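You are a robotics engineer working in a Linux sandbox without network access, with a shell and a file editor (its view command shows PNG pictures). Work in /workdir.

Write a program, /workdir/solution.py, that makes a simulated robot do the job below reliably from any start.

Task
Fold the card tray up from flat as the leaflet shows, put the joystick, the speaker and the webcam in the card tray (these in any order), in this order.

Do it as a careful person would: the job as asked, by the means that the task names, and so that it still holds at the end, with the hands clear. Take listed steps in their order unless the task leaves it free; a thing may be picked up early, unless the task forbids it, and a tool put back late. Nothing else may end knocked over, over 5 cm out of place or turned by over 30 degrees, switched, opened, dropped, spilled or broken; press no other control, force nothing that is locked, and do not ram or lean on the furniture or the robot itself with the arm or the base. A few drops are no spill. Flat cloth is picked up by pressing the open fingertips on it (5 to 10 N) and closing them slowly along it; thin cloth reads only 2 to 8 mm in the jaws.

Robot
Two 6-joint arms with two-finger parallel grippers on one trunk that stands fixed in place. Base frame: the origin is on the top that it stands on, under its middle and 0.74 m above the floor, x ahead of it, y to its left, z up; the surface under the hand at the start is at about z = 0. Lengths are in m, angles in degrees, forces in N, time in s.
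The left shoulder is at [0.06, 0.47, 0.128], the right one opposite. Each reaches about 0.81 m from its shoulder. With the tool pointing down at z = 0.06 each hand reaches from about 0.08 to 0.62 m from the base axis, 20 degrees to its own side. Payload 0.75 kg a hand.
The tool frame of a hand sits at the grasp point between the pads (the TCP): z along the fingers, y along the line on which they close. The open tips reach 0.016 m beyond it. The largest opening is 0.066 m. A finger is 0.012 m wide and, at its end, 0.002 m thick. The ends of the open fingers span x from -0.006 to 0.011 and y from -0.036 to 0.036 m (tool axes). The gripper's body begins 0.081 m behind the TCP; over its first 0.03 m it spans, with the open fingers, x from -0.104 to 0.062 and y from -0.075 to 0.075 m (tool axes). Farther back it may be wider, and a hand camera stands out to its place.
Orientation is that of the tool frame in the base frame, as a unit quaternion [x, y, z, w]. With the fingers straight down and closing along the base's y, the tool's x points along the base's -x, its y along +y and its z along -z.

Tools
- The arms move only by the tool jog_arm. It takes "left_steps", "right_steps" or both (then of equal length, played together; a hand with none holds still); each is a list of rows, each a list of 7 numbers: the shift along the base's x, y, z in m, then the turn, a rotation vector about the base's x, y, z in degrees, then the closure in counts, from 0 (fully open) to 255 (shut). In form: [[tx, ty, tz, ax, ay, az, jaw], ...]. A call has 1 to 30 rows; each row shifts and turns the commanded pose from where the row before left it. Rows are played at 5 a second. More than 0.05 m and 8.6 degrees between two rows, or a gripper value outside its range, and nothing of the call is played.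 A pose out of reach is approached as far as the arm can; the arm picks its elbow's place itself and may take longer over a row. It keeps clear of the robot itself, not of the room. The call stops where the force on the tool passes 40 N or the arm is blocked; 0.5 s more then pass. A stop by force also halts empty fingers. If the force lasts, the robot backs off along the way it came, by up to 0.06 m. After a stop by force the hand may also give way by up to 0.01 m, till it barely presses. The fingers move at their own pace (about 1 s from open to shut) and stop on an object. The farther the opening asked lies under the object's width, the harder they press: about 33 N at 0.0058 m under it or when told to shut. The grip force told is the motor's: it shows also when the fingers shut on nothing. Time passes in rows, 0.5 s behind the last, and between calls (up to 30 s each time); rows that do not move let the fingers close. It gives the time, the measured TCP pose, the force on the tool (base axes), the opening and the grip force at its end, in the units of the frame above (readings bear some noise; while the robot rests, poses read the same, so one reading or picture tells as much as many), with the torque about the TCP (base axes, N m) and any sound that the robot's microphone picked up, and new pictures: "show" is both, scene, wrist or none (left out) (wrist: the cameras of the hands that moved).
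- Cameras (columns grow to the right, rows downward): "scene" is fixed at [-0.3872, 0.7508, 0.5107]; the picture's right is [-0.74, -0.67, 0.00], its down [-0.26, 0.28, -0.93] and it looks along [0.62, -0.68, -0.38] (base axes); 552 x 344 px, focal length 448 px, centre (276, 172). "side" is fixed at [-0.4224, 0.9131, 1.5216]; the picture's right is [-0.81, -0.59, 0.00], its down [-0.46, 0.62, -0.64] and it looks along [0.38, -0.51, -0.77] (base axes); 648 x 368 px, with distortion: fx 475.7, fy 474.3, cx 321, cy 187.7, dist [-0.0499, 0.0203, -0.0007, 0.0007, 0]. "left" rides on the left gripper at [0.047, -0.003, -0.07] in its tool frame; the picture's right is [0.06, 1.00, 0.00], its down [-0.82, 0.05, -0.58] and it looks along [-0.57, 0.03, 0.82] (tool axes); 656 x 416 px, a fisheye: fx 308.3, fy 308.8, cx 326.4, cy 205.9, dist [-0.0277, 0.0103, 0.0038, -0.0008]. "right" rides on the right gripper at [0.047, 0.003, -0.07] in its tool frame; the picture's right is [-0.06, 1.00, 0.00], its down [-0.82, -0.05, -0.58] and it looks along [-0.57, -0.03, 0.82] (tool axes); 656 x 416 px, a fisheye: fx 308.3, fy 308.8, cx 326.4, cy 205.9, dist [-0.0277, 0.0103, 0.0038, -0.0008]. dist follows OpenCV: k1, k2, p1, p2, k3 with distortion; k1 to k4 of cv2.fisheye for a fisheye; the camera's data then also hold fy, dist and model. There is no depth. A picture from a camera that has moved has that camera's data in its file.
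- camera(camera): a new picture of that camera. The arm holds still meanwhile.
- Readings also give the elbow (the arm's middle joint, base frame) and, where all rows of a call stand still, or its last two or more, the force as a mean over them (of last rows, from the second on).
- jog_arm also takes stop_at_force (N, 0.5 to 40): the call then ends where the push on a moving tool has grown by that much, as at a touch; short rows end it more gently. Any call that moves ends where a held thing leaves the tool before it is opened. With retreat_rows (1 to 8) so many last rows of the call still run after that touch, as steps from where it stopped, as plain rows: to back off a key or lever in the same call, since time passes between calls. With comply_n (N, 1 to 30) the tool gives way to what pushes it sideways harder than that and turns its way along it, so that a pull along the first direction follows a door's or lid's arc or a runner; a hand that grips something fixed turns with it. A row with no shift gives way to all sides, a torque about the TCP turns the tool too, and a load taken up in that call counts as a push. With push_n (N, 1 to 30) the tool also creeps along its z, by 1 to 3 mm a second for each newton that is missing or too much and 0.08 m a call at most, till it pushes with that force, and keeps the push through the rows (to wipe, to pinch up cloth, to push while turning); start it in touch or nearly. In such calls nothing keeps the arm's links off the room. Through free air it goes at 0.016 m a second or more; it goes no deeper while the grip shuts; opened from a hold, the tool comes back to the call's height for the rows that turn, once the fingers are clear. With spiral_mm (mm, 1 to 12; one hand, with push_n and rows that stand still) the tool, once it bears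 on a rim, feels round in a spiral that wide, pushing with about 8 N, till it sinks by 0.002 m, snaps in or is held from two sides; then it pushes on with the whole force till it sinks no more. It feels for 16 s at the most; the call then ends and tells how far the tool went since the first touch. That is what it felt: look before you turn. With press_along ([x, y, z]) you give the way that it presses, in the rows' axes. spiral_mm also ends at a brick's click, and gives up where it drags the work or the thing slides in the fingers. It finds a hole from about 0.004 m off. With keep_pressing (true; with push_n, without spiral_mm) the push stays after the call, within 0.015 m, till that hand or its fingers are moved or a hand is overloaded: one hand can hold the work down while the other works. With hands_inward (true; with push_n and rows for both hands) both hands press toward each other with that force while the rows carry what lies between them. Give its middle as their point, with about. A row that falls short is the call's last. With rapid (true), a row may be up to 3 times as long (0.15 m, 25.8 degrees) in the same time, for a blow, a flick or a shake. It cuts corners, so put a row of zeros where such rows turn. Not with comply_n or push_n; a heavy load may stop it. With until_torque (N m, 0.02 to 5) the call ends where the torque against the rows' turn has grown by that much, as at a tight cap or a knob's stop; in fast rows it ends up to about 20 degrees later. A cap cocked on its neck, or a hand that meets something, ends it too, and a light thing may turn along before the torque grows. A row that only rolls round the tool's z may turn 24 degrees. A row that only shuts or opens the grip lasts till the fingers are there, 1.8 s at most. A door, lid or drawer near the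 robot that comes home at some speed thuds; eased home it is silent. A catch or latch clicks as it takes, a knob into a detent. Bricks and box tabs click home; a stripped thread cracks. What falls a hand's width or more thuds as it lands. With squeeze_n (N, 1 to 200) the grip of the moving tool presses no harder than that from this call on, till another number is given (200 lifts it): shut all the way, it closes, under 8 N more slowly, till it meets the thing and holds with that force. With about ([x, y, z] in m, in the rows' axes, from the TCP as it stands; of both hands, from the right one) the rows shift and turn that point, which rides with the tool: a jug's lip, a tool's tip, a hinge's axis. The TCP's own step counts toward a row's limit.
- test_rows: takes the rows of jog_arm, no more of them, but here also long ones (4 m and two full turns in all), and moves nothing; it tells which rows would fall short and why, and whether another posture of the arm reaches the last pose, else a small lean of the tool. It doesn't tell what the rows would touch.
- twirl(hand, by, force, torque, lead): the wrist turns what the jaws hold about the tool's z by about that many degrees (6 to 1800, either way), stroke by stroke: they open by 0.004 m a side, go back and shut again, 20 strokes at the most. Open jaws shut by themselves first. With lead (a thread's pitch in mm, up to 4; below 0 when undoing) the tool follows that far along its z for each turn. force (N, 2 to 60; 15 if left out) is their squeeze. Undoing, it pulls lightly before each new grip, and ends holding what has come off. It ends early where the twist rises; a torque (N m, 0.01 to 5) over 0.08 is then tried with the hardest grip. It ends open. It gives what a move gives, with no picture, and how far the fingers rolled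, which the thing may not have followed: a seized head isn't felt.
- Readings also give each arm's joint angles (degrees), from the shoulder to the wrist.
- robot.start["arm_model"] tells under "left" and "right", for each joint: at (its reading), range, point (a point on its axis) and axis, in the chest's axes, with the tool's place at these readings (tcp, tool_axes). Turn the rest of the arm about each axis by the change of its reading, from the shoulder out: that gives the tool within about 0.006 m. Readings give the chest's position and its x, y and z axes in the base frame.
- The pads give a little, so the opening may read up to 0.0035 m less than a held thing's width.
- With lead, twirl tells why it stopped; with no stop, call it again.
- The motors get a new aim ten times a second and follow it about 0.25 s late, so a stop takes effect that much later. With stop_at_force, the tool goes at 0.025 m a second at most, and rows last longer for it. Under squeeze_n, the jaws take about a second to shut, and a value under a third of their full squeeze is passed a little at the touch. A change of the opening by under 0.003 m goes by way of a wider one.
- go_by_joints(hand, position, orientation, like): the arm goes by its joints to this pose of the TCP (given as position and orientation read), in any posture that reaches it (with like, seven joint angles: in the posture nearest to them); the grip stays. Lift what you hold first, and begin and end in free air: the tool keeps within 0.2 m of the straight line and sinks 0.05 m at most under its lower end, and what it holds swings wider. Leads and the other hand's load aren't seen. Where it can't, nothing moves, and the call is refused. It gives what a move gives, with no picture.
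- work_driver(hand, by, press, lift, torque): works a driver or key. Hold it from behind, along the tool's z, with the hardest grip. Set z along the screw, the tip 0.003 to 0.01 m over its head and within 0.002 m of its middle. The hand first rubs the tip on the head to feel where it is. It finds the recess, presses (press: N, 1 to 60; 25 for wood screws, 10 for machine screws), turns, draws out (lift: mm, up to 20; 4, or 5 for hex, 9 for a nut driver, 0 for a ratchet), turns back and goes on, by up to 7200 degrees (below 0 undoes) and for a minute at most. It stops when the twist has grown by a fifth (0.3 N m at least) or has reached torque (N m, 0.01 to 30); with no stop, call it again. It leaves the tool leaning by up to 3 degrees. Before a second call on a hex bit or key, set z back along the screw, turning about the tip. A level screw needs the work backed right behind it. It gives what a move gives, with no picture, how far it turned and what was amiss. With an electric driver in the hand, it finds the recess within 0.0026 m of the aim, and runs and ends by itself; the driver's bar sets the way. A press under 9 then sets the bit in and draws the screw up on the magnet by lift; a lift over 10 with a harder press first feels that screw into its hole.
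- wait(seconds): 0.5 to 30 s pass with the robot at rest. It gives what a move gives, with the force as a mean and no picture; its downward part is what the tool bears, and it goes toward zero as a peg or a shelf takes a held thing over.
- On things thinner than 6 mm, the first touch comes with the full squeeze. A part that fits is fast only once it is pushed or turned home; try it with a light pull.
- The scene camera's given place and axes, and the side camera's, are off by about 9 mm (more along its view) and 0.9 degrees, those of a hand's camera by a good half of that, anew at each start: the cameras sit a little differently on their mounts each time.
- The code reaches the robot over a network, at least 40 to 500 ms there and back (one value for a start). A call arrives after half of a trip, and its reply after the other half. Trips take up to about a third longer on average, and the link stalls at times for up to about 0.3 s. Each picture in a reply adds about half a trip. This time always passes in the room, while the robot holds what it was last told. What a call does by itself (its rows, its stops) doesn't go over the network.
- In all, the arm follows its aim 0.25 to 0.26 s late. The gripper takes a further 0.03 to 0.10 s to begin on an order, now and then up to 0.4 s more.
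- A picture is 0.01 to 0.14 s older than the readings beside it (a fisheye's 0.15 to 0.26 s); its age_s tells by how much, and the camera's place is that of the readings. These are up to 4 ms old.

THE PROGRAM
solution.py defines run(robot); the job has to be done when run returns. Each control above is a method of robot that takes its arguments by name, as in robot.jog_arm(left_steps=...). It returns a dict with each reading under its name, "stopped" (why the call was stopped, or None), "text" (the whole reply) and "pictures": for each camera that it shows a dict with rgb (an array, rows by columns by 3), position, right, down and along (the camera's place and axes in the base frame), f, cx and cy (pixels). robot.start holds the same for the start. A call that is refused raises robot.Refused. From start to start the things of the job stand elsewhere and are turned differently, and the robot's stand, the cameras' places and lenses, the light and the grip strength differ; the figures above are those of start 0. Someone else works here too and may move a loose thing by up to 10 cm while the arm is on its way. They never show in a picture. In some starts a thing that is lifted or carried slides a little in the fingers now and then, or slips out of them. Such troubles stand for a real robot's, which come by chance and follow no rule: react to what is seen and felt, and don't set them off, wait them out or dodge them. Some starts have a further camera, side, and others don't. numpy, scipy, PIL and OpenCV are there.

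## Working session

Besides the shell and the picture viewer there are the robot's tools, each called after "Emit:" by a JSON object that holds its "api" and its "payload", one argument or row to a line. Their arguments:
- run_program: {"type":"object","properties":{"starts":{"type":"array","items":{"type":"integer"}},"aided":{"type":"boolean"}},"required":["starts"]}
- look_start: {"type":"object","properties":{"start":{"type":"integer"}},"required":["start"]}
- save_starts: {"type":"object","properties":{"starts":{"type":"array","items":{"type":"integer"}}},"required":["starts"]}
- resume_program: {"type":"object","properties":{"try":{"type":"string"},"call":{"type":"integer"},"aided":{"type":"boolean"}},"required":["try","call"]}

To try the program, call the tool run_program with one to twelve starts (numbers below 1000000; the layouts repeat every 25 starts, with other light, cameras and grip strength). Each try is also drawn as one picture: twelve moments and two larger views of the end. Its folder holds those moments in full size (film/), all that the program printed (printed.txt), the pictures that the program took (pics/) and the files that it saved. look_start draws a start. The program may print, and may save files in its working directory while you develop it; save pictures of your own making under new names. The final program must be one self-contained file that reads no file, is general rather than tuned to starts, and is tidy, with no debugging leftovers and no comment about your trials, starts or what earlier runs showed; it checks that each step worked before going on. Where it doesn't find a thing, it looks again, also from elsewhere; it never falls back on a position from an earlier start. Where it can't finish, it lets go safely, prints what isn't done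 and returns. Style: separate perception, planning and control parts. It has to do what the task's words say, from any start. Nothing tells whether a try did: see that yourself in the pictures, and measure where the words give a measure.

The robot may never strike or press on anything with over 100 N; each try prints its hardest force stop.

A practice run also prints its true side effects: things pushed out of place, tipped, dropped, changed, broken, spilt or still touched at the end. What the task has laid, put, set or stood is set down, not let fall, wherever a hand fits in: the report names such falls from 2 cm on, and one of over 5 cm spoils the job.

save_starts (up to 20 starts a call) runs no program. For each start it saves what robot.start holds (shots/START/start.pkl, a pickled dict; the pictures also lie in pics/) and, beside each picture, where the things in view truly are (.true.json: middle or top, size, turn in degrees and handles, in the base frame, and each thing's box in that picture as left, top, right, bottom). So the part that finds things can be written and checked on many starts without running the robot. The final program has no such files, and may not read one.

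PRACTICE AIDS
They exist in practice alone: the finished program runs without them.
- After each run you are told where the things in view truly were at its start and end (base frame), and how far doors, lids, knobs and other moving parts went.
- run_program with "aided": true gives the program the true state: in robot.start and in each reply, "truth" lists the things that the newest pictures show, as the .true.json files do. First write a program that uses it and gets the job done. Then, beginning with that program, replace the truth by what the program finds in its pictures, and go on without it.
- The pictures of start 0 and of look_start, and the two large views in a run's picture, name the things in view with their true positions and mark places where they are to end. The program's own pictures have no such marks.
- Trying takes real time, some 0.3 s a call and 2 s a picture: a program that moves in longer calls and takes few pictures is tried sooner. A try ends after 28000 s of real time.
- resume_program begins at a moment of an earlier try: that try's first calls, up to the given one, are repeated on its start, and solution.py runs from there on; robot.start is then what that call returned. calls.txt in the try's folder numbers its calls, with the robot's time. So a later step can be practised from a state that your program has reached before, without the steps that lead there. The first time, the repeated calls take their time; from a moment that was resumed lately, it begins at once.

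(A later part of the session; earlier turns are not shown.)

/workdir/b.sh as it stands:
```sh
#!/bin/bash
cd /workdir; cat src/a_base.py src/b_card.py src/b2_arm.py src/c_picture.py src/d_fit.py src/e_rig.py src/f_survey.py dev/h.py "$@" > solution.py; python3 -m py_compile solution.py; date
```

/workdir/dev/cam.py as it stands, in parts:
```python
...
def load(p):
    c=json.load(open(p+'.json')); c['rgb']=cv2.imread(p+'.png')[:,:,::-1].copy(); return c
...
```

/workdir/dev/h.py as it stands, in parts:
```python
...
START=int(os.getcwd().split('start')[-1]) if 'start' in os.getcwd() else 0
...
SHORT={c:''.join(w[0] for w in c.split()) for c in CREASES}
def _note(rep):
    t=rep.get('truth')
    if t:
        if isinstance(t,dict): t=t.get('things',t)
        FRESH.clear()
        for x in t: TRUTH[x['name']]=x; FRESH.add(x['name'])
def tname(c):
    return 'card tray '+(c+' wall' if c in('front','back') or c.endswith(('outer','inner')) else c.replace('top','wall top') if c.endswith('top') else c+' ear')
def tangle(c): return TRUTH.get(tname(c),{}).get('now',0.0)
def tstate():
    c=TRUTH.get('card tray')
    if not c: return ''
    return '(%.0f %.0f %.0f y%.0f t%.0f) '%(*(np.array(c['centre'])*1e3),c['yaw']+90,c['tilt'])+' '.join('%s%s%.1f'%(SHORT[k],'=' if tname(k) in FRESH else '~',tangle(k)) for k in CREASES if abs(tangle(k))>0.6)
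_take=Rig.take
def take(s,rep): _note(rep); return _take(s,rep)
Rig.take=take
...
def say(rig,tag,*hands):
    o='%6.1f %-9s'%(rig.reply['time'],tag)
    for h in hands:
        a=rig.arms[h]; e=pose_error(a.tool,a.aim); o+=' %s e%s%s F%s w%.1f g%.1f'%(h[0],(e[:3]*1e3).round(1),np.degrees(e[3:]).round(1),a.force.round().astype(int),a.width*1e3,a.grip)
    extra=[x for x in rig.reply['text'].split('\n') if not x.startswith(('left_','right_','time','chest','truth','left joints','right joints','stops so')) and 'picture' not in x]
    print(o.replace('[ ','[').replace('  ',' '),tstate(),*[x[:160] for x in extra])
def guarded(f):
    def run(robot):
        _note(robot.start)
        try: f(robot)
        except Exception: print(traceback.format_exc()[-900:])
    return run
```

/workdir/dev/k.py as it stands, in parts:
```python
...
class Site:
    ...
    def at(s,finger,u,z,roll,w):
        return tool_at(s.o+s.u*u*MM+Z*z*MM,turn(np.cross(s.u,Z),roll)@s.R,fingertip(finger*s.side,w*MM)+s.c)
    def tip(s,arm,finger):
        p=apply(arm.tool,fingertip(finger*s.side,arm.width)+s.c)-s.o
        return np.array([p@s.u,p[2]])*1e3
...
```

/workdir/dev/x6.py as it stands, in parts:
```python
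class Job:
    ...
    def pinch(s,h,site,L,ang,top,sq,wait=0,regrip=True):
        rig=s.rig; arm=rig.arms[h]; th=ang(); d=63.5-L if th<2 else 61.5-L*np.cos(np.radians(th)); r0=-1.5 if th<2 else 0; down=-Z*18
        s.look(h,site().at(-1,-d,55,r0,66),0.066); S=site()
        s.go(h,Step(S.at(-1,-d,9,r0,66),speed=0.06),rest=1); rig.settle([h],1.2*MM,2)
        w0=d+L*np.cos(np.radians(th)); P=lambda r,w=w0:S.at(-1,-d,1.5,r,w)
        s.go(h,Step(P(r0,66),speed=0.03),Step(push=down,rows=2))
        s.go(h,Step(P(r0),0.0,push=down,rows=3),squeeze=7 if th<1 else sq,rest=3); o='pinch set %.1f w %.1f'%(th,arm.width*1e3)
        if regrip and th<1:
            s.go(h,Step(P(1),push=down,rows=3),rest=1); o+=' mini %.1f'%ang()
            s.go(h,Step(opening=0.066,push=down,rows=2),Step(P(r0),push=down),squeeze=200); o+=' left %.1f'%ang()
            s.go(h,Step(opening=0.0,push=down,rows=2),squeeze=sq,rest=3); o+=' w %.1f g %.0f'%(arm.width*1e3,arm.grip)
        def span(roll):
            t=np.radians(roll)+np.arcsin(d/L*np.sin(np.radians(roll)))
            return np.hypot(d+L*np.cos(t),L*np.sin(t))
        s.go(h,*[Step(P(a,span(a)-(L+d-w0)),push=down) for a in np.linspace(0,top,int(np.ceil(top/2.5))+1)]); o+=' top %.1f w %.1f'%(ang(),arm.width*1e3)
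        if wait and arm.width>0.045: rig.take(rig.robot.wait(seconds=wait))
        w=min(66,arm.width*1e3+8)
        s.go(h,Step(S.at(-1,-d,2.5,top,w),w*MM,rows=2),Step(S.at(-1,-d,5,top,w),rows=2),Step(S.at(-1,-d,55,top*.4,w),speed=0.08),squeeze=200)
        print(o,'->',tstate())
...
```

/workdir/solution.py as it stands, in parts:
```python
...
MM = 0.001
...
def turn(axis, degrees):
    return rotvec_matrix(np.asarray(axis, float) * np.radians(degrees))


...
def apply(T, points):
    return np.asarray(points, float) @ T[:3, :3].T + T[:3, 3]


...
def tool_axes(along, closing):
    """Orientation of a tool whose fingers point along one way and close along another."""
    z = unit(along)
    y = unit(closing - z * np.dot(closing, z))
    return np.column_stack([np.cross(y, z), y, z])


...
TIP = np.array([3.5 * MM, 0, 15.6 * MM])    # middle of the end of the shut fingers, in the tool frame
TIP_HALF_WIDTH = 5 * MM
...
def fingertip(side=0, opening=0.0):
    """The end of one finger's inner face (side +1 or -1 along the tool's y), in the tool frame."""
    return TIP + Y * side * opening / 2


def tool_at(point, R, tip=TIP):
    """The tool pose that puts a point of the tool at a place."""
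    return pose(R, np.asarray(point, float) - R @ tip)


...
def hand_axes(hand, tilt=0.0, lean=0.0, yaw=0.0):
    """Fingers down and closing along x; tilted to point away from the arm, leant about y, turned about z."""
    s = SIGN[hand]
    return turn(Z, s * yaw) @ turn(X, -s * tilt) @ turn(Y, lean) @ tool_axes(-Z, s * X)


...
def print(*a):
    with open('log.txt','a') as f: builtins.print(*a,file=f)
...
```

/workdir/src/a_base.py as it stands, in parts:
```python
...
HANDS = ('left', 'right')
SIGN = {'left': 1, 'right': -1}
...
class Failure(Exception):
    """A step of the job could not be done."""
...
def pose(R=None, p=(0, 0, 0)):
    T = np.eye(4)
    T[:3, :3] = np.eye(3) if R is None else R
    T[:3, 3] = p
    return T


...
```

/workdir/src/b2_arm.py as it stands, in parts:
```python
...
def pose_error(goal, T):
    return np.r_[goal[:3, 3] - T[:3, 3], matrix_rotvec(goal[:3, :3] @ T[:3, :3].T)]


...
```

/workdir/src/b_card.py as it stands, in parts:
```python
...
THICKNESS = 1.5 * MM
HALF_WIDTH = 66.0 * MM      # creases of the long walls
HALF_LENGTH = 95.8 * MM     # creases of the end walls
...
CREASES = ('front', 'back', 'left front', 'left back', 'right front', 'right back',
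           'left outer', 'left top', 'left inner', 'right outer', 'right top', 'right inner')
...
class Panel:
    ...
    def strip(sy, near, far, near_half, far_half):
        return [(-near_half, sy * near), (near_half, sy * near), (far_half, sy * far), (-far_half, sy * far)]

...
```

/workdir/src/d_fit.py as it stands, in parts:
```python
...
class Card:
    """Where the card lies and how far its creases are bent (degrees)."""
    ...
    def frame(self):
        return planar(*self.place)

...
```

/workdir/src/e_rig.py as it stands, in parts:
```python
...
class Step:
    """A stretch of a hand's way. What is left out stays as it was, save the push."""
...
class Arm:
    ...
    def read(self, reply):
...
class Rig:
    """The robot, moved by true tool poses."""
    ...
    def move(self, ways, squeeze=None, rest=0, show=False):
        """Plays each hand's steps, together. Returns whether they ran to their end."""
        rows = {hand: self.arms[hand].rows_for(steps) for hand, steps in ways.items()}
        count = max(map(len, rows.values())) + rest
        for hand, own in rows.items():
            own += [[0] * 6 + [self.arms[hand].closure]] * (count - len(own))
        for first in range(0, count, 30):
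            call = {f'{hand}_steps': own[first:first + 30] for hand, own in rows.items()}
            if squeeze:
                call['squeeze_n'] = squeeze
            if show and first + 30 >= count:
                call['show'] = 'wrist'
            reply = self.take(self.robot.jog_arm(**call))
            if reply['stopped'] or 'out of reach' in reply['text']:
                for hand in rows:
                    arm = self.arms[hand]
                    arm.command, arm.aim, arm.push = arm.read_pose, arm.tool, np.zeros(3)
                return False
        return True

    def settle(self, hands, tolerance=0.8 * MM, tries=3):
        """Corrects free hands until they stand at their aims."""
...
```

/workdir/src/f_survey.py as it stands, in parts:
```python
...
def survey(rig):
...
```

```bash
cd /workdir
grep -a "pinch\|stopped\|reach" runs/020_start5/log.txt | cut -c1-150 | head -14
cat > dev/clear.py <<'E'
import sys; sys.path.insert(0,'/workdir')
from solution import *
from scipy.spatial import cKDTree
def box(x0,x1,y0,y1,z0,z1,s=6):
    g=np.meshgrid(*[np.linspace(a,b,max(2,int(abs(b-a)/s)+1)) for a,b in((x0,x1),(y0,y1),(z0,z1))]); return np.stack(g,-1).reshape(-1,3)
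def cloud(w,fingers=True):
    P=[box(-22,22,-77,77,-102,-78),box(22,62,-35,35,-102,-80),box(-40,15,-27,27,-135,-100),box(-36,26,-33,33,-225,-135),box(-108,-55,-27,27,-135,-92),box(-55,-40,-20,20,-135,-100)]
    if fingers:
      for h in np.arange(0,94,4.):
        hw=min(25,5+h*.3); t=min(24,2+h*.33); c=3.5*max(0,1-h/50)
        for s in(-1,1): P.append(box(c-hw,c+hw,s*w/2,s*(w/2+t),15.6-h,15.6-h,4))
    return np.vstack(P)*MM
def gap(T1,w1,T2,w2): return cKDTree(apply(T1,cloud(w1))).query(apply(T2,cloud(w2)))[0].min()*1e3
if __name__=='__main__':
    H=lambda x,y,t:tool_at(np.array([x,y,1.5])*MM,hand_axes('right',t),TIP+X*TIP_HALF_WIDTH)
    for yw,tw,yh,th in((70,5,-65,30),(62,12,-70,28),(35,30,-35,42),(40,32,-40,42),(45,30,-45,38)):
        print('wall',yw,tw,yh,th,[round(gap(tool_at(np.array([x,yw,z])*MM,hand_axes('left',tw),fingertip(1,.04)+X*.005),40,H(-14,yh,th),36)) for x,z in((110,4),(66,35),(37,21))])
    for tw,yh,th in((15,-40,24),(35,-40,24),(35,-45,24),(40,-40,25)):
        print('ear',tw,yh,th,[round(gap(tool_at(np.array([x,y,z])*MM,hand_axes('left',tw)),0,H(0,yh,th),50)) for x,y,z in((24,100,25),(35,60,25),(42,55,25))])
    for lean,yh,th in((25,-40,24),(30,-40,24)):
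        print('flap',lean,yh,th,[round(gap(tool_at(np.array([0,y,z])*MM,turn(X,-lean)@tool_axes(-Z,Y)),0,H(0,yh,th),50)) for y,z in((96,85),(70,75),(58,48),(62,35))])
E
python3 dev/clear.py
```

```text
pinch set 0.0 w 64.8 mini 3.0 left 1.0 w 55.2 g 14 top 0.0 w 0.0 -> (167 62 1 y1 t0) 
pinch set 0.1 w 62.8 mini 3.3 left 1.0 w 59.1 g 16 top 0.0 w 0.0 -> (167 61 1 y2 t0) 
pinch set 0.1 w 56.4 mini 1.8 left 1.2 w 49.3 g 13 top 28.7 w 39.7 -> (158 61 1 y4 t0) b=7.8 lb=1.1 lt=1.2
pinch set 7.8 w 44.4 top 39.6 w 40.7 -> (149 59 1 y6 t0) b=13.7 lb=0.9 lt=0.9
pinch set 0.4 w 61.9 mini 3.4 left 0.9 w 58.5 g 12 top 0.0 w 7.0 -> (142 55 1 y8 t0) b=13.6 lb~0.7 lt=0.8
pinch set 0.0 w 63.6 mini 0.0 left 0.0 w 60.7 g 13 top 0.5 w 11.7 -> (137 53 1 y8 t0) b=13.6 lb~0.7 lt=0.7
pinch set 0.5 w 62.2 mini 3.6 left 0.9 w 61.6 g 12 top 13.2 w 41.6 -> (146 53 1 y8 t0) f=13.2 b=13.6 lb~0.7 lt=0.7
 262.9 ear140  l e[0. 0. 0.][0. 0. 0.] F[1 2 -1] w0.1 g0.0 (162 50 1 y6 t0) f=13.1 b=13.6 stopped in row 5 (left hand): the force on the tool passed i
pinch set 0.6 w 61.4 top 45.3 w 56.8 -> (161 50 1 y6 t0) f=13.1 b=13.6 lt=1.2 li=19.4
pinch set -0.2 w 56.6 top 0.1 w 12.6 -> (147 68 1 y5 t0) f~13.1 b=13.6 lt=1.2 li=19.4 ri=0.8
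pinch set 0.4 w 58.6 top 42.5 w 54.7 -> (138 70 1 y8 t0) f=13.1 b=13.6 lt=1.2 li=19.4 rt=1.3 ri=17.7
 414.8 start   r e[0. 0. 0.][0. 0. 0.] F[-1 -2 1] w0.0 g24.9 (116 47 1 y5 t0) f=13.1 b=13.6 lt=1.1 li=19.4 ri=17.7 stopped in row 13 (right hand): the
 416.0 lift1   r e[0. 0. 0.][0. 0. 0.] F[-1 -3 -1] w0.0 g25.2 (116 47 1 y5 t0) f=13.1 b=13.6 lt=1.1 li=19.4 ri=17.7 stopped in row 3 (right hand): the
 417.4 lift2   r e[0. 0. 0.][0. 0. 0.] F[0 -2 6] w0.0 g25.2 (116 47 1 y5 t0) f=13.1 b=13.6 lt=1.1 li=19.4 ri=17.7 stopped in row 5 (right hand): the f
```

```bash
cd /workdir && cat log.txt; rm log.txt; sed -i 's/^from scipy.spatial import cKDTree/from scipy.spatial import cKDTree\nfrom builtins import print/' dev/clear.py; cat > tmp/lay.py <<'E'
import json,glob,numpy as np
for s in range(25):
    T={}
    for f in glob.glob('/workdir/shots/%d/pics/*.true.json'%s):
        d=json.load(open(f))
        for t in (d if isinstance(d,list) else d.get('things',d)): T[t['name']]=t
    c=T['card tray']; l=T.get('folding leaflet'); k=T.get('kit parts tray')
    yaw=np.radians(c['yaw']+90); R=np.array([[np.cos(yaw),-np.sin(yaw)],[np.sin(yaw),np.cos(yaw)]]); o=np.array(c['centre'][:2])
    s_='%2d card %4.0f %4.0f %4.0f'%(s,*(o*1e3),c['yaw']+90)
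    if l:
        ly=np.radians(l['yaw']+90); n=np.array([np.cos(ly),np.sin(ly)]); foot=np.array(l['centre'][:2])-n*0.0965
        g=[((foot-(o+R@p))@n)*1e3 for p in ((.1132,.093),(.1132,-.093))]
        s_+=' leaf foot %4.0f %4.0f yaw %3.0f gapL %3.0f gapR %3.0f'%(*(foot*1e3),l['yaw']+90,*g)
    p=R.T@(-o); s_+=' pole in card %4.0f %4.0f'%(*(p*1e3),)
    if k:
        ky=np.radians(k['yaw']); K=np.array([[np.cos(ky),-np.sin(ky)],[np.sin(ky),np.cos(ky)]])
        g=np.array([(a*.055,b*.11) for a in np.linspace(-1,1,9) for b in np.linspace(-1,1,17)])@K.T+k['centre'][:2]; q=(g-o)@R
        m=np.abs(q[:,0])<0.07; s_+=' kit %4.0f %4.0f gapY %4.0f'%(*(np.array(k['centre'][:2])*1e3),(-q[m,1].max()-.195)*1e3 if m.any() else 999)
    print(s_, [n for n,t in T.items() if 'centre' in t and np.hypot(t['centre'][0]-.2,t['centre'][1])<.42 and not n.startswith(('card','kit','fold','joy','spea','webc'))])
E
python3 tmp/lay.py
```

```text
wall 70 5 -65 30 [50, 6, 1]
wall 62 12 -70 28 [50, 6, 1]
wall 35 30 -35 42 [51, 25, 15]
wall 40 32 -40 42 [55, 37, 28]
wall 45 30 -45 38 [53, 32, 23]
ear 15 -40 24 [3, 1, 1]
ear 35 -40 24 [56, 19, 15]
ear 35 -45 24 [60, 24, 19]
ear 40 -40 25 [71, 34, 30]
flap 25 -40 24 [62, 34, 12, 11]
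flap 30 -40 24 [72, 44, 22, 21]
 0 card  133   41   -4 leaf foot  316   83 yaw  -5 gapL  67 gapR  64 pole in card -130  -50 kit  182 -258 gapY   17 []
 1 card  155   28   14 leaf foot  314  102 yaw  -3 gapL  73 gapR  19 pole in card -157   10 kit  259 -268 gapY    5 []
 2 card  156   35    7 pole in card -159  -16 kit  136 -290 gapY   64 []
 3 card  130  100    0 pole in card -130 -100 []
 4 card  146  100   -1 leaf foot  320  104 yaw   5 gapL  51 gapR  71 pole in card -144 -103 kit  223 -223 gapY   17 []
 5 card  165   62    0 leaf foot  329   98 yaw  -7 gapL  58 gapR  35 pole in card -165  -62 []
 6 card  133  105   -1 leaf foot  320  125 yaw -13 gapL  86 gapR  48 pole in card -131 -107 []
 7 card  152  112   -9 leaf foot  307   63 yaw  10 gapL   7 gapR  67 pole in card -133 -134 []
 8 card  175  101   -2 leaf foot  319   18 yaw   1 gapL  24 gapR  34 pole in card -171 -107 kit  201 -232 gapY   15 []
 9 card  166  108   -5 leaf foot  310   -5 yaw  -6 gapL  43 gapR  40 pole in card -156 -122 kit  163 -240 gapY   31 []
10 card  143   34    0 pole in card -143  -34 kit   98 -271 gapY   44 []
11 card  161  107   -3 leaf foot  292  117 yaw -10 gapL  26 gapR   4 pole in card -155 -115 []
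12 card  182   60    3 leaf foot  326  124 yaw  -2 gapL  37 gapR  20 pole in card -185  -50 kit  169 -231 gapY    3 []
13 card  154   87    1 leaf foot  281   98 yaw   2 gapL  12 gapR  15 pole in card -155  -84 kit  265 -240 gapY   84 []
14 card  166   95  -10 leaf foot  296   62 yaw  -8 gapL  17 gapR  24 pole in card -147 -122 []
15 card  137  -43   -3 leaf foot  318  -70 yaw   1 gapL  61 gapR  74 pole in card -139   36 kit  227 -357 gapY   59 []
16 card  165  110   -1 leaf foot  313   53 yaw  -1 gapL  35 gapR  35 pole in card -163 -113 kit  111 -237 gapY   67 []
17 card  129  107    2 leaf foot  299  125 yaw   7 gapL  50 gapR  67 pole in card -133 -102 kit  230 -276 gapY  108 []
18 card  134   98   -1 leaf foot  291   -2 yaw   2 gapL  35 gapR  45 pole in card -132 -100 kit  134 -259 gapY   49 []
19 card  132   73    1 leaf foot  312   69 yaw  10 gapL  50 gapR  79 pole in card -133  -71 kit  198 -289 gapY   65 []
20 card  184   81   -5 leaf foot  321   89 yaw   8 gapL   6 gapR  48 pole in card -176  -97 []
21 card  147   96    3 pole in card -152  -88 kit   86 -246 gapY   92 []
22 card  149   66    0 leaf foot  271  121 yaw   2 gapL   7 gapR  14 pole in card -149  -66 kit  270 -261 gapY   36 []
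23 card  138   20   -3 pole in card -137  -27 kit  234 -324 gapY  113 []
24 card  130   78    2 leaf foot  269  148 yaw   6 gapL  26 gapR  39 pole in card -133  -73 kit  217 -248 gapY   81 []
```

```bash
cd /workdir
python3 - <<'E'
s=open('/workdir/src/e_rig.py').read()
s=s.replace("""                for hand in rows:
                    arm = self.arms[hand]
                    arm.command, arm.aim, arm.push = arm.read_pose, arm.tool, np.zeros(3)
                return False
        return True
""","""                for hand in HANDS if reply['stopped'] else rows:
                    arm = self.arms[hand]
                    arm.command, arm.aim, arm.push = arm.read_pose, arm.tool, np.zeros(3)
                raise Failure(reply['stopped'] or 'a pose is out of reach')
""").replace('"""Plays each hand\'s steps, together. Returns whether they ran to their end."""','"""Plays each hand\'s steps, together."""')
open('/workdir/src/e_rig.py','w').write(s)
s=open('/workdir/dev/h.py').read()
s=s.replace("except Exception: print(traceback.format_exc()[-900:])","except Exception: print(traceback.format_exc()[-500:],LAST[0]['text'].split('truth')[0][-300:])")
s=s.replace("def take(s,rep): _note(rep);","LAST=[{'text':''}]\ndef take(s,rep): LAST[0]=rep; _note(rep);")
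s=s.replace("%s%s%.1f'%(SHORT[k],'=' if tname(k) in FRESH else '~',tangle(k)) for k in CREASES if abs(tangle(k))>0.6)","%s%s%.0f'%(SHORT[k],'=' if tname(k) in FRESH else '~',tangle(k)) for k in CREASES if abs(tangle(k))>1.6)")
s=s.replace("o+=' %s e%s%s F%s w%.1f g%.1f'%(h[0],(e[:3]*1e3).round(1),np.degrees(e[3:]).round(1),","o+=' %s e%s F%s w%.0f g%.0f'%(h[0],(e[:3]*1e3).round().astype(int),")
s=s.replace("o='%6.1f %-9s'","o='%.0f %s'")
open('/workdir/dev/h.py','w').write(s)
E
cat > dev/x7.py <<'E'
OTHER={'left':'right','right':'left'}
class Job:
    def __init__(s,rig,card): s.rig=rig; s.card=card
    def go(s,h,*st,**k): return s.rig.move({h:list(st)},**k)
    def look(s,h,T,w=None):
        s.go(h,Step(T,w),squeeze=200,rest=2,show=True); s.card=look(s.rig,h,s.card)
    def parking(s,h):
        a=s.rig.arms[h]; p=a.aim[:3,3]
        return [Step(rows=1),Step(pose(a.aim[:3,:3],(p[0],p[1],max(p[2],0.09)))),Step(pose(hand_axes(h,10),apply(s.card.frame,(0,SIGN[h]*0.15,0.13))))]
    def park(s,*hs): s.rig.move({h:s.parking(h) for h in hs})
    def H(s,g,x,y,z,tilt): return tool_at(apply(s.card.frame,[x,y,THICKNESS+z]),s.card.frame[:3,:3]@hand_axes(g,tilt),TIP+X*TIP_HALF_WIDTH)
    def hold(s,g,x,y,tilt,w,force=23):
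        H=lambda z:s.H(g,x,y,z,tilt)
        s.go(g,Step(H(0.07),w),Step(H(0.01)),Step(H(0.0),speed=0.04),Step(push=-Z*force,rows=2),squeeze=200)
    def shift(s,g,place):
        s.hold(g,0,0,15,0.06,14); s.card=Card(np.array(place),s.card.angles)
        s.go(g,Step(s.H(g,0,0,0,15),push=-Z*14,speed=0.05)); say(s.rig,'shift',g); s.park(g); s.look(g,None)
    def roll(s,S,L,d,w0,a0,top,down):
        def span(roll):
            t=np.radians(roll)+np.arcsin(d/L*np.sin(np.radians(roll)))
            return np.hypot(d+L*np.cos(t),L*np.sin(t))
        ws=lambda a:span(a)-(L+d-w0)
        return [Step(S.at(-1,-d,1.5,a,ws(a)),(ws(a)-9)*MM,push=down) for a in np.linspace(a0,top,int(np.ceil((top-a0)/2.5))+1)[1:]]
    def letgo(s,S,h,d,top):
        w=min(66,s.rig.arms[h].width*1e3+8)
        return [Step(S.at(-1,-d,2.5,top,w),w*MM,rows=2),Step(S.at(-1,-d,5,top,w),rows=2),Step(S.at(-1,-d,60,top*.4,w),speed=0.08)]
    def lift_wall(s,wall,A,mini,sq):
        rig=s.rig; B=OTHER[A]; sx=-1 if wall=='front' else 1; L=47.2; d=16.3; dB=14; a=rig.arms[A]; b=rig.arms[B]
        sites=lambda:(Site(s.card,(sx*HALF_WIDTH,SIGN[A]*0.082),X*sx,hand_axes(A,3),3),Site(s.card,(sx*HALF_WIDTH,SIGN[B]*0.075),X*sx,hand_axes(B,32),32))
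        SA,SB=sites(); rig.move({A:[Step(SA.at(-1,-d,55,-1.5,66),0.066)],B:[Step(SB.at(-1,-dB,55,0,66),0.066)]},squeeze=200,rest=2,show=True)
        s.card=look(rig,B,s.card); SB=sites()[1]; s.card=look(rig,A,s.card); SA=sites()[0]
        rig.move({A:[Step(SA.at(-1,-d,9,-1.5,66),speed=0.06)],B:[Step(SB.at(-1,-dB,10,0,66),speed=0.06)]},rest=1); rig.settle([A,B],1.2*MM,2)
        down=-Z*18; w0=L+d
        s.go(A,Step(SA.at(-1,-d,1.5,-1.5,66),speed=0.03),Step(push=down,rows=2))
        s.go(A,Step(SA.at(-1,-d,1.5,-1.5,w0),(w0-9)*MM,push=down,rows=3),squeeze=7,rest=3); o='lift wA %.1f g%.0f'%(a.width*1e3,a.grip)
        s.go(A,*s.roll(SA,L,d,w0,-1.5,mini,down),rest=1); o+=' mini %.1f w %.1f'%(tangle(wall),a.width*1e3)
        w1=L+dB
        s.go(B,Step(SB.at(-1,-dB,1.5,0,66),speed=0.03),Step(push=-Z*12,rows=2))
        s.go(B,Step(SB.at(-1,-dB,1.5,0,w1),(w1-9)*MM,push=-Z*12,rows=3),squeeze=sq,rest=3); o+=' wB %.1f g%.0f at %.1f'%(b.width*1e3,b.grip,tangle(wall))
        s.go(A,*s.letgo(SA,A,d,mini),squeeze=200); o+=' alone %.1f'%tangle(wall)
        s.go(B,*s.roll(SB,L,dB,w1,0,28,down),squeeze=sq,rest=8); o+=' top %.1f w %.1f'%(tangle(wall),b.width*1e3)
        s.go(B,*s.letgo(SB,B,dB,28),squeeze=200); print(o,'->',tstate())
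    def long_wall(s,wall,h,A,mini,sq,top,wait):
        rig=s.rig; g=OTHER[h]; sx=-1 if wall=='front' else 1; arm=rig.arms[h]
        for k in range(4):
            if tangle(wall)>11: break
            s.lift_wall(wall,A,mini,sq)
        site=lambda:Site(s.card,(sx*HALF_WIDTH,SIGN[h]*0.04),X*sx,hand_axes(h,32),32)
        def arc(th,overlap=13):
            t=np.radians(th); e=np.array([np.cos(t),np.sin(t)]); n=np.array([np.sin(t),-np.cos(t)]); c=np.array([0,.75])+n*.75
            if th<=90: return np.maximum(c+e*(47.2-3*np.clip((80-th)/30,0,1))-[0,overlap],[-99,3])
            return c+e*(47.2-overlap)
        th=tangle(wall)
        if th<10: raise Failure('no lift')
        u,z=arc(th); s.go(g,Step(s.H(g,-sx*0.014,SIGN[g]*0.05,0.08,42),0.036),squeeze=200); s.look(h,site().at(1,u+8,70,0,45),0.045); S=site()
        s.hold(g,-sx*0.014,SIGN[g]*0.04,42,0.036)
        P=lambda a:Step(S.at(1,*arc(a),0,45),speed=0.05)
        s.go(h,Step(S.at(1,u+8,z,0,45),speed=0.08),*[P(a) for a in np.linspace(th,top,17)],rest=1); say(rig,'over',h)
        aim=top
        for k in range(2):
            p=S.tip(arm,1); now=np.degrees(np.arctan2(p[1]-.75,p[0])); print(' tip %.1f wall %.1f'%(now,tangle(wall)))
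            aim+=top-now; s.go(h,P(aim),rest=1)
        rig.take(rig.robot.wait(seconds=wait)); say(rig,'held',h)
        s.go(h,*[P(a) for a in np.arange(top-8,75,-8)],Step(S.at(1,14,70,0,45))); say(rig,'free',h)
        s.park(h,g)
    def ears(s,h,tops,wait,z=22):
        rig=s.rig; g=OTHER[h]; sy=SIGN[h]; arm=rig.arms[h]
        s.look(h,pose(s.card.frame[:3,:3]@hand_axes(h,25),apply(s.card.frame,(0,sy*0.15,0.10))),0.0)
        s.hold(g,0,SIGN[g]*0.04,25,0.05)
        for (wall,sx),top in zip((('back',1),('front',-1)),tops):
            lean=np.radians(90-tangle(wall))
            def P(phi,z=z):
                t=np.radians(phi); e=np.array([-sx*np.sin(t),sy*np.cos(t)]); n=np.array([sx*np.cos(t),sy*np.sin(t)])
                p=np.array([sx*(66+lean*35),sy*93.4])+e*np.interp(phi,[0,60],[30,42])+n*np.interp(phi,[0,90,150],[12,5,4])
                return tool_at(apply(s.card.frame,np.r_[p,z]*MM),s.card.frame[:3,:3]@hand_axes(h,38))
            a0=tangle(h+' '+wall)-14
            s.go(h,Step(P(a0,62)),Step(P(a0),speed=0.08))
            for b0,b1 in ((a0,70),(70,top)):
                s.go(h,*[Step(P(a),speed=0.05) for a in np.linspace(b0,b1,9)[1:]])
            say(rig,'ear%d'%b1,h); rig.take(rig.robot.wait(seconds=wait))
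            s.go(h,*[Step(P(a),speed=0.06) for a in np.arange(top-10,65,-10)],Step(P(70,62))); say(rig,'free',h)
        s.park(h,g)
    def flap(s,h):
        rig=s.rig; g=OTHER[h]; sy=SIGN[h]; arm=rig.arms[h]; L=50.7; d=12.8; w0=L+d; down=-Z*18
        site=lambda y=0.1427:Site(s.card,(0,sy*y),Y*sy,tool_axes(-Z,Y))
        ang=lambda:tangle(h+' top')+tangle(h+' inner')
        for k in range(4):
            if ang()>8: break
            s.look(h,site().at(-1,-d,55,-1.5,66),0.066); S=site()
            s.go(h,Step(S.at(-1,-d,9,-1.5,66),speed=0.06),rest=1); rig.settle([h],1.2*MM,2)
            s.go(h,Step(S.at(-1,-d,1.5,-1.5,66),speed=0.03),Step(push=down,rows=2))
            s.go(h,Step(S.at(-1,-d,1.5,-1.5,w0),(w0-9)*MM,push=down,rows=3),squeeze=7,rest=3); o='flap w %.1f'%(arm.width*1e3)
            s.go(h,*s.roll(S,L,d,w0,-1.5,28,down),rest=8); o+=' top %.1f w %.1f'%(ang(),arm.width*1e3)
            s.go(h,*s.letgo(S,h,d,28),squeeze=200); print(o,tstate())
        s.look(h,site().at(-1,40,70,-20,0),0.0)
        s.hold(g,0,SIGN[g]*0.04,24,0.05)
        S=site(HALF_LENGTH); b=np.radians(ang())
        def run(tag,pts):
            s.go(h,*[Step(S.at(-1,u,z,r,w),w*MM,speed=0.04) for u,z,r,w in pts]); say(rig,tag,h)
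        edge=np.array([51.6+46*np.cos(b),46*np.sin(b)]); R=np.hypot(*edge); a0=np.degrees(np.arctan2(edge[1],edge[0]))
        def A(al):
            t=np.radians(al+a0); r=R-np.interp(al,[0,30,60],[3,2,0])
            return (r*np.cos(t)+3,max(3,r*np.sin(t)-np.interp(al,[0,50,80],[10,14,16])),-28,0)
        def B(be,r=32):
            t=np.radians(90+be+np.degrees(b)*.85)
            return (r*np.cos(t)+2*np.sin(t),47.7+r*np.sin(t)-2*np.cos(t),-28,0)
        run('start',[(108,40,-28,0),(106,3,-28,0),A(0)])
        run('a30',[A(a) for a in range(5,31,5)]); run('a75',[A(a) for a in range(35,76,8)])
        run('b30',[B(a) for a in range(0,31,10)]); run('b75',[B(a) for a in range(40,81,10)])
        s.park(g)
        run('open',[(-32,42,-15,25),(-30,34,-5,46)])
        run('down',[(-26,25,0,38),(-21,19,0,29)])
        run('down2',[(-15,14,0,20),(-11,12,0,14)])
        s.go(h,Step(S.at(-1,-5.5,12,0,6),0.0,rows=4),squeeze=25,rest=2); say(rig,'clamp',h)
        s.go(h,Step(S.at(-1,-15,12,0,26),0.026,rows=4),Step(S.at(-1,-15,80,0,26)),squeeze=200); say(rig,'free',h)
        s.park(h)
@guarded
def run(robot):
    rig=Rig(robot); j=Job(rig,survey(rig)); k=START==12
    j.long_wall('back','left','left',2.5,10 if k else 14,147,8)
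    j.shift('left',(0.21,0.125,0))
    j.long_wall('front','left','right',2.5,10 if k else 14,145 if k else 150,5)
    j.ears('left',(147,147) if k else (135,155),6)
    j.ears('right',(147,147),6 if k else 3)
    j.flap('right'); j.shift('left',(0.19,0.05,0)); j.flap('left')
    j.look('left',pose(hand_axes('left',10),apply(j.card.frame,(0,0.1,0.14))),0.066); say(rig,'end')
E
./b.sh dev/k.py dev/x7.py
```

```text
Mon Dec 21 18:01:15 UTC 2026
```

Emit:
{"api": "run_program", "payload": {
  "starts": [12,5],
  "aided": true
}}

```text
start 12: the program ran to its end; ended at 210 s after 77 calls; force stops 1, the hardest at 42 N; side effects: kit tray is still touched; kit tray right front ear is still touched; picture: runs/021_start12/film.png
truly, at the start (base frame, m): card tray middle [0.182, 0.06, 0.001], turned -87.0 degrees; joystick middle [0.115, -0.256, 0.02], turned -65.0 degrees; card tray inside top [0.186, 0.06, 0.002], turned -87.0 degrees; speaker middle [0.173, -0.229, 0.014], turned -65.0 degrees; webcam middle [0.234, -0.2, 0.018], turned -65.0 degrees; purple plug middle [0.536, 0.501, 0.007], turned 90.0 degrees; purple plug middle [0.536, 0.559, 0.007], turned 90.0 degrees; purple lead middle [0.648, 0.53, 0.003]; kit parts tray middle [0.169, -0.231, 0.006], turned -65.0 degrees; white plug middle [0.536, 0.733, 0.007], turned 90.0 degrees; folding leaflet middle [0.422, 0.121, 0.133], turned -92.0 degrees; yellow lead middle [0.648, 0.646, 0.003]; wiring chart middle [0.286, 0.82, 0.133], turned 90.0 degrees; card tray left back ear middle [0.263, 0.187, 0.001], turned to 0.0 degrees (shut 90.0, open 0.0); card tray left inner wall middle [0.172, 0.23, 0.001], turned to 0.0 degrees (shut 90.0, open 0.0); white plug middle [0.536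, 0.791, 0.007], turned 90.0 degrees
truly, at the end (base frame, m): card tray middle [0.183, 0.113, 0.003], turned -84.0 degrees; joystick middle [0.115, -0.256, 0.02], turned -65.0 degrees; card tray inside top [0.187, 0.113, 0.004], turned -84.0 degrees; speaker middle [0.173, -0.229, 0.014], turned -65.0 degrees; webcam middle [0.234, -0.2, 0.018], turned -65.0 degrees; card tray right front ear middle [0.146, -0.013, 0.023], turned to 14.4 degrees (shut 90.0, open 0.0); card tray front wall middle [0.127, 0.107, 0.024], turned to 114.0 degrees (shut 90.0, open 0.0); card tray back wall middle [0.249, 0.12, 0.027], turned to 87.6 degrees (shut 90.0, open 0.0); card tray right outer wall middle [0.196, -0.006, 0.003], turned to -5.6 degrees (shut 90.0, open 0.0); card tray left outer wall middle [0.17, 0.231, 0.001], turned to 1.4 degrees (shut 90.0, open 0.0); card tray right wall top middle [0.199, -0.032, 0.001], turned to 1.5 degrees (shut 90.0, open 0.0); card tray left front ear middle [0.11, 0.228, 0.022], turned to -7.1 degrees (shut 90.0, open 0.0); card tray left back ear middle [0.234, 0.242, 0.023], turned to 4.2 degrees (shut 90.0, open 0.0); card tray left wall top middle [0.167, 0.257, 0.001], turned to -0.8 degrees (shut 90.0, open 0.0); card tray right inner wall middle [0.201, -0.057, 0.001], turned to 3.0 degrees (shut 90.0, open 0.0); card tray right back ear middle [0.26, -0.002, 0.028], turned to 4.9 degrees (shut 90.0, open 0.0)
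truly, parts that move: card tray left back ear turns from 90 (shut) to 0 (open) degrees: 0 at the start, -24.2 to 20.8 on the way, 4.2 at the end; card tray left inner wall turns from 90 (shut) to 0 (open) degrees: 0 at the start, 0 to 3.2 on the way, 0.7 at the end; card tray left wall top turns from 90 (shut) to 0 (open) degrees: 0 at the start, -0.8 to 2.1 on the way, -0.8 at the end; card tray left outer wall turns from 90 (shut) to 0 (open) degrees: 0 at the start, -6.5 to 1.4 on the way, 1.4 at the end; card tray left front ear turns from 90 (shut) to 0 (open) degrees: 0 at the start, -19.5 to 0.4 on the way, -7.1 at the end; card tray right inner wall turns from 90 (shut) to 0 (open) degrees: 0 at the start, 0 to 3.3 on the way, 3 at the end; card tray right wall top turns from 90 (shut) to 0 (open) degrees: 0 at the start, -0.3 to 1.6 on the way, 1.5 at the end; card tray right outer wall turns from 90 (shut) to 0 (open) degrees: 0 at the start, -5.8 to 1.4 on the way, -5.6 at the end

start 5: the program ran to its end; ended at 87 s after 38 calls; force stops 0; side effects: kit tray is still touched; picture: runs/021_start5/film.png
truly, at the start (base frame, m): card tray middle [0.165, 0.062, 0.001], turned -90.0 degrees; joystick middle [0.184, -0.221, 0.02], turned 136.0 degrees; card tray inside top [0.169, 0.062, 0.002], turned -90.0 degrees; speaker middle [0.139, -0.267, 0.014], turned 136.0 degrees; webcam middle [0.092, -0.316, 0.018], turned 136.0 degrees; card tray right back ear middle [0.253, -0.06, 0.001], turned to 0.0 degrees (shut 90.0, open 0.0); folding leaflet middle [0.425, 0.086, 0.133], turned -97.0 degrees; card tray back wall middle [0.255, 0.062, 0.001], turned to 0.0 degrees (shut 90.0, open 0.0); card tray right outer wall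 middle [0.165, -0.057, 0.001], turned to 0.0 degrees (shut 90.0, open 0.0); card tray right wall top middle [0.165, -0.083, 0.001], turned to 0.0 degrees (shut 90.0, open 0.0); card tray right inner wall middle [0.165, -0.109, 0.001], turned to 0.0 degrees (shut 90.0, open 0.0); card tray left back ear middle [0.253, 0.184, 0.001], turned to 0.0 degrees (shut 90.0, open 0.0); card tray right front ear middle [0.077, -0.06, 0.001], turned to 0.0 degrees (shut 90.0, open 0.0); card tray front wall middle [0.075, 0.062, 0.001], turned to 0.0 degrees (shut 90.0, open 0.0); card tray left outer wall middle [0.165, 0.181, 0.001], turned to 0.0 degrees (shut 90.0, open 0.0); card tray left wall top middle [0.165, 0.207, 0.001], turned to 0.0 degrees (shut 90.0, open 0.0)
truly, at the end (base frame, m): card tray middle [0.198, 0.119, 0.001], turned -89.0 degrees; joystick middle [0.184, -0.221, 0.02], turned 136.0 degrees; card tray inside top [0.202, 0.119, 0.002], turned -89.0 degrees; speaker middle [0.139, -0.267, 0.014], turned 136.0 degrees; webcam middle [0.092, -0.316, 0.018], turned 136.0 degrees; card tray right front ear middle [0.111, -0.005, 0.001], turned to 0.0 degrees (shut 90.0, open 0.0); card tray left front ear middle [0.109, 0.24, 0.001], turned to 0.4 degrees (shut 90.0, open 0.0); card tray front wall middle [0.108, 0.118, 0.001], turned to 0.0 degrees (shut 90.0, open 0.0); card tray right outer wall middle [0.199, -0.001, 0.001], turned to 0.0 degrees (shut 90.0, open 0.0); card tray left outer wall middle [0.197, 0.238, 0.001], turned to 0.0 degrees (shut 90.0, open 0.0); card tray right wall top middle [0.199, -0.027, 0.001], turned to -0.0 degrees (shut 90.0, open 0.0); card tray left wall top middle [0.196, 0.264, 0.001], turned to -0.0 degrees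 (shut 90.0, open 0.0); card tray right inner wall middle [0.2, -0.052, 0.001], turned to -0.0 degrees (shut 90.0, open 0.0); card tray left inner wall middle [0.196, 0.289, 0.001], turned to -0.0 degrees (shut 90.0, open 0.0); card tray right back ear middle [0.27, -0.003, 0.023], turned to -7.3 degrees (shut 90.0, open 0.0); card tray left back ear middle [0.268, 0.242, 0.023], turned to -7.3 degrees (shut 90.0, open 0.0)
truly, parts that move: card tray right back ear turns from 90 (shut) to 0 (open) degrees: 0 at the start, -20 to 0 on the way, -7.3 at the end; card tray back wall turns from 90 (shut) to 0 (open) degrees: 0 at the start, 0 to 146.2 on the way, 86.3 at the end; card tray right outer wall turns from 90 (shut) to 0 (open) degrees: 0 at the start, 0 to 0.2 on the way, 0 at the end; card tray right wall top turns from 90 (shut) to 0 (open) degrees: 0 at the start, 0 to 0 on the way, -0 at the end; card tray right inner wall turns from 90 (shut) to 0 (open) degrees: 0 at the start, 0 to 0 on the way, -0 at the end; card tray left back ear turns from 90 (shut) to 0 (open) degrees: 0 at the start, -20 to 0 on the way, -7.3 at the end; card tray right front ear turns from 90 (shut) to 0 (open) degrees: 0 at the start, 0 to 0 on the way, 0 at the end; card tray front wall turns from 90 (shut) to 0 (open) degrees: 0 at the start, 0 to 0 on the way, 0 at the end
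```

```bash
cd /workdir && for s in 12 5; do tail -n +14 runs/021_start$s/log.txt | cut -c1-170 | tr -s ' '; done
```

```text
lift wA 61.9 g4 mini 5.1 w 62.0 wB 60.5 g7 at 5.6 alone 5.5 top 36.3 w 51.8 -> (181 60 1 y1 t0) b=15
62 over l e[4 -1 4] F[2 0 6] w45 g1 (181 60 1 y1 t0) b=137
 tip 136.6 wall 137.4
 tip 139.8 wall 140.7
73 held l e[7 -3 6] F[4 0 8] w45 g2 (181 60 1 y1 t0) b=148 lb=-24 rb=-24
76 free l e[-3 0 0] F[-1 0 -4] w45 g0 (181 60 1 y1 t0) b=88 lb=-10 rb=-10
84 shift l e[-6 -3 0] F[1 -9 9] w60 g0 (197 113 1 y0 t0) b=87 lb=-10 rb=-10
lift wA 61.9 g7 mini 4.7 w 62.0 wB 63.5 g8 at 5.6 alone 5.6 top 42.6 w 59.5 -> (197 112 1 y0 t0) f=18 b~87 lb=-10 rb=-10
126 over l e[-2 -1 1] F[-7 5 6] w46 g2 (197 112 1 y0 t0) f=141 b=87 lf=-6 lb=-10 rf=-6 rb=-10
 tip 139.0 wall 141.0
 tip 143.3 wall 144.6
134 held l e[-2 -3 3] F[-6 3 6] w46 g3 (197 112 1 y0 t0) f=146 b=87 lf=-20 lb=-10 rf=-20 rb=-10
137 free l e[4 1 -1] F[2 1 -6] w45 g0 (197 112 1 y0 t0) f=86 b=87 lf=-7 lb=-10 rf=-7 rb=-10
152 ear147 l e[21 13 2] F[3 15 3] w0 g21 (194 108 3 y0 t1) f=86 b=109 lf~-7 lb=20 rf=-7 rb=-10 lo=-6 lt=2 li=3
161 free l e[2 4 3] F[0 1 -5] w0 g21 (182 111 1 y6 t0) f=86 b=88 lf~-7 lb=7 rf=-7 rb=-10
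168 ear147 l e[3 1 1] F[-2 7 0] w0 g22 (182 111 1 y6 t0) f=86 b=88 lf=-7 lb=7 rf=-7 rb=-10
178 free l e[4 0 -1] F[0 2 -5] w0 g21 (182 111 1 y6 t0) f=86 b=88 lf=-7 lb=7 rf=-7 rb=-10
193 ear147 r e[29 -12 7] F[ 2 -13 4] w0 g21 (181 113 2 y6 t0) f=86 b=101 lf=-7 lb=6 rf~-7 rb=15 ri=2
202 free r e[-3 -1 -1] F[0 -2 -5] w0 g21 (176 111 1 y4 t0) f=86 b=88 lf=-7 lb=4 rf=-7 rb=5
^^^^^^^^^^^^^^^^^^^^^^^^^^^^^^^^^^^^^^^^^^^^^^^^^^^^^^
 File "solution.py", line 820, in go
 def go(s,h,*st,**k): return s.rig.move({h:list(st)},**k)
 ~~~~~~~~~~^^^^^^^^^^^^^^^^^^
 File "solution.py", line 681, in move
 raise Failure(reply['stopped'] or 'a pose is out of reach')
<run_path>.Failure: stopped in row 7 (right hand): the force on the tool passed its limit at 42 N (the readings are from after the stop); the commanded pose is now the me
 ]
chest position: [0.0001, 0.0, 0.128]
chest axes: [[1.0, 0.0, 0.0], [0.0, 1.0, 0.0], [0.0, 0.0, 1.0]]
stops so far: 1, the hardest at 42 N
stopped in row 7 (right hand): the force on the tool passed its limit at 42 N (the readings are from after the stop); the commanded pose is now the measured one
lift wA 63.6 g7 mini 5.3 w 63.5 wB 56.0 g10 at 5.9 alone 6.0 top 35.6 w 52.1 -> (166 62 1 y-2 t0) b=14
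56 over l e[6 1 2] F[2 0 6] w45 g1 (166 62 1 y-2 t0) b=137
 tip 136.3 wall 137.0
 tip 139.4 wall 139.9
66 held l e[9 -1 6] F[4 2 8] w45 g2 (165 62 1 y-2 t0) b=146 lb=-20 rb=-20
69 free l e[0 1 -3] F[0 0 -5] w45 g0 (165 62 1 y-2 t0) b=86 lb=-7 rb=-7
76 shift l e[-9 -1 0] F[-1 -7 10] w60 g0 (196 118 1 y0 t0) b=86 lb=-7 rb=-7
 "solution.py", line 850, in lift_wall
 s.go(A,Step(SA.at(-1,-d,1.5,-1.5,66),speed=0.03),Step(push=down,rows=2))
 ~~~~^^^^^^^^^^^^^^^^^^^^^^^^^^^^^^^^^^^^^^^^^^^^^^^^^^^^^^^^^^^^^^^^^^^^
 File "solution.py", line 820, in go
 def go(s,h,*st,**k): return s.rig.move({h:list(st)},**k)
 ~~~~~~~~~~^^^^^^^^^^^^^^^^^^
 File "solution.py", line 681, in move
 raise Failure(reply['stopped'] or 'a pose is out of reach')
<run_path>.Failure: a pose is out of reach
 ach, approached as far as the arm can: row 4 (row 4: the arm would meet the robot's body; short by 0.008 m and 1.0 degrees)
right joints allow a turn about the tool's z of: [170.0, -90.0]
chest position: [0.0001, -0.0001, 0.1281]
chest axes: [[1.0, 0.0, 0.0001], [0.0, 1.0, 0.0], [-0.0001, 0.0, 1.0]]
```

```bash
cd /workdir
python3 - <<'E'
s=open('/workdir/dev/x7.py').read()
a=s.index("    def ears("); b=s.index("    def flap(")
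s=s[:a]+'''    def ears(s,h,tops,wait,z=7,w=30):
        rig=s.rig; g=OTHER[h]; sy=SIGN[h]; arm=rig.arms[h]
        s.look(h,pose(s.card.frame[:3,:3]@hand_axes(h,25),apply(s.card.frame,(0,sy*0.15,0.10))),w*MM)
        s.hold(g,0,SIGN[g]*0.04,25,0.05)
        for (wall,sx),top in zip((('back',1),('front',-1)),tops):
            R=s.card.frame[:3,:3]@hand_axes(h,38); side=np.sign(R[:,1]@s.card.frame[:3,0]*sx)
            def P(phi,z=z):
                t=np.radians(phi); e=np.array([-sx*np.sin(t),sy*np.cos(t)]); n=np.array([sx*np.cos(t),sy*np.sin(t)])
                p=np.array([sx*66,sy*93.4])+e*np.interp(phi,[0,60],[42,48])+n*np.interp(phi,[0,90,150],[1,1,2.5])
                return tool_at(apply(s.card.frame,np.r_[p,z+6]*MM),R,fingertip(side,w*MM)-X*TIP_HALF_WIDTH)
            a0=tangle(h+' '+wall)-9
            s.go(h,Step(P(a0,55)),Step(P(a0),speed=0.08))
            for b0,b1 in ((a0,50),(50,top)):
                s.go(h,*[Step(P(a),speed=0.05) for a in np.linspace(b0,b1,10)[1:]]); say(rig,'ear%d'%b1,h)
            rig.take(rig.robot.wait(seconds=wait))
            s.go(h,*[Step(P(a),speed=0.06) for a in np.arange(top-10,65,-10)],Step(P(70,55))); say(rig,'free',h)
        s.park(h,g)
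'''+s[b:]
s=s.replace("j.shift('left',(0.21,0.125,0))","j.shift('left',(0.22,0.135,0))")
s=s.replace("    rig=Rig(robot); j=Job(rig,survey(rig)); k=START==12\n","""    rig=Rig(robot); j=Job(rig,survey(rig)); k=START==12
    if START==22:
        import re
        for h in HANDS:
          j.park('left','right'); rig.move({OTHER[h]:[Step(pose(hand_axes(OTHER[h]),(0.25,-SIGN[h]*0.38,0.2)))]})
          for tilt,z in ((3,0),(32,0),(38,10)):
            o='%s tilt %d:'%(h,tilt)
            for y in np.arange(-0.15,0.151,0.025):
                T=tool_at((0.13,y,z*MM),hand_axes(h,tilt),fingertip(-SIGN[h],0.066)); e=pose_error(T,rig.arms[h].command); e[3:]=np.degrees(e[3:])
                t=robot.test_rows(**{h+'_steps':[e.tolist()+[0]]+[[-0.005,0,0,0,0,0,0]]*28})['text']; m=re.search(r'row (\\d+)',t)
                o+=' %d:%s'%(round(y*1e3),130-5*(int(m.group(1))-2) if m else '-')
            print(o)
        print(t[:400]); return
""")
open('/workdir/dev/x7.py','w').write(s)
s=open('/workdir/dev/h.py').read()
s=s.replace("print(traceback.format_exc()[-500:],LAST[0]['text'].split('truth')[0][-300:])","print(' '.join(l.strip().split(', ',1)[1] for l in traceback.format_exc().split('\\n') if 'File' in l),traceback.format_exc().split('\\n')[-2][:120],[l[:200] for l in LAST[0]['text'].split('\\n') if 'reach' in l],tstate())")
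open('/workdir/dev/h.py','w').write(s)
E
./b.sh dev/k.py dev/x7.py
```

```text
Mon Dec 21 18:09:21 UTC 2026
```

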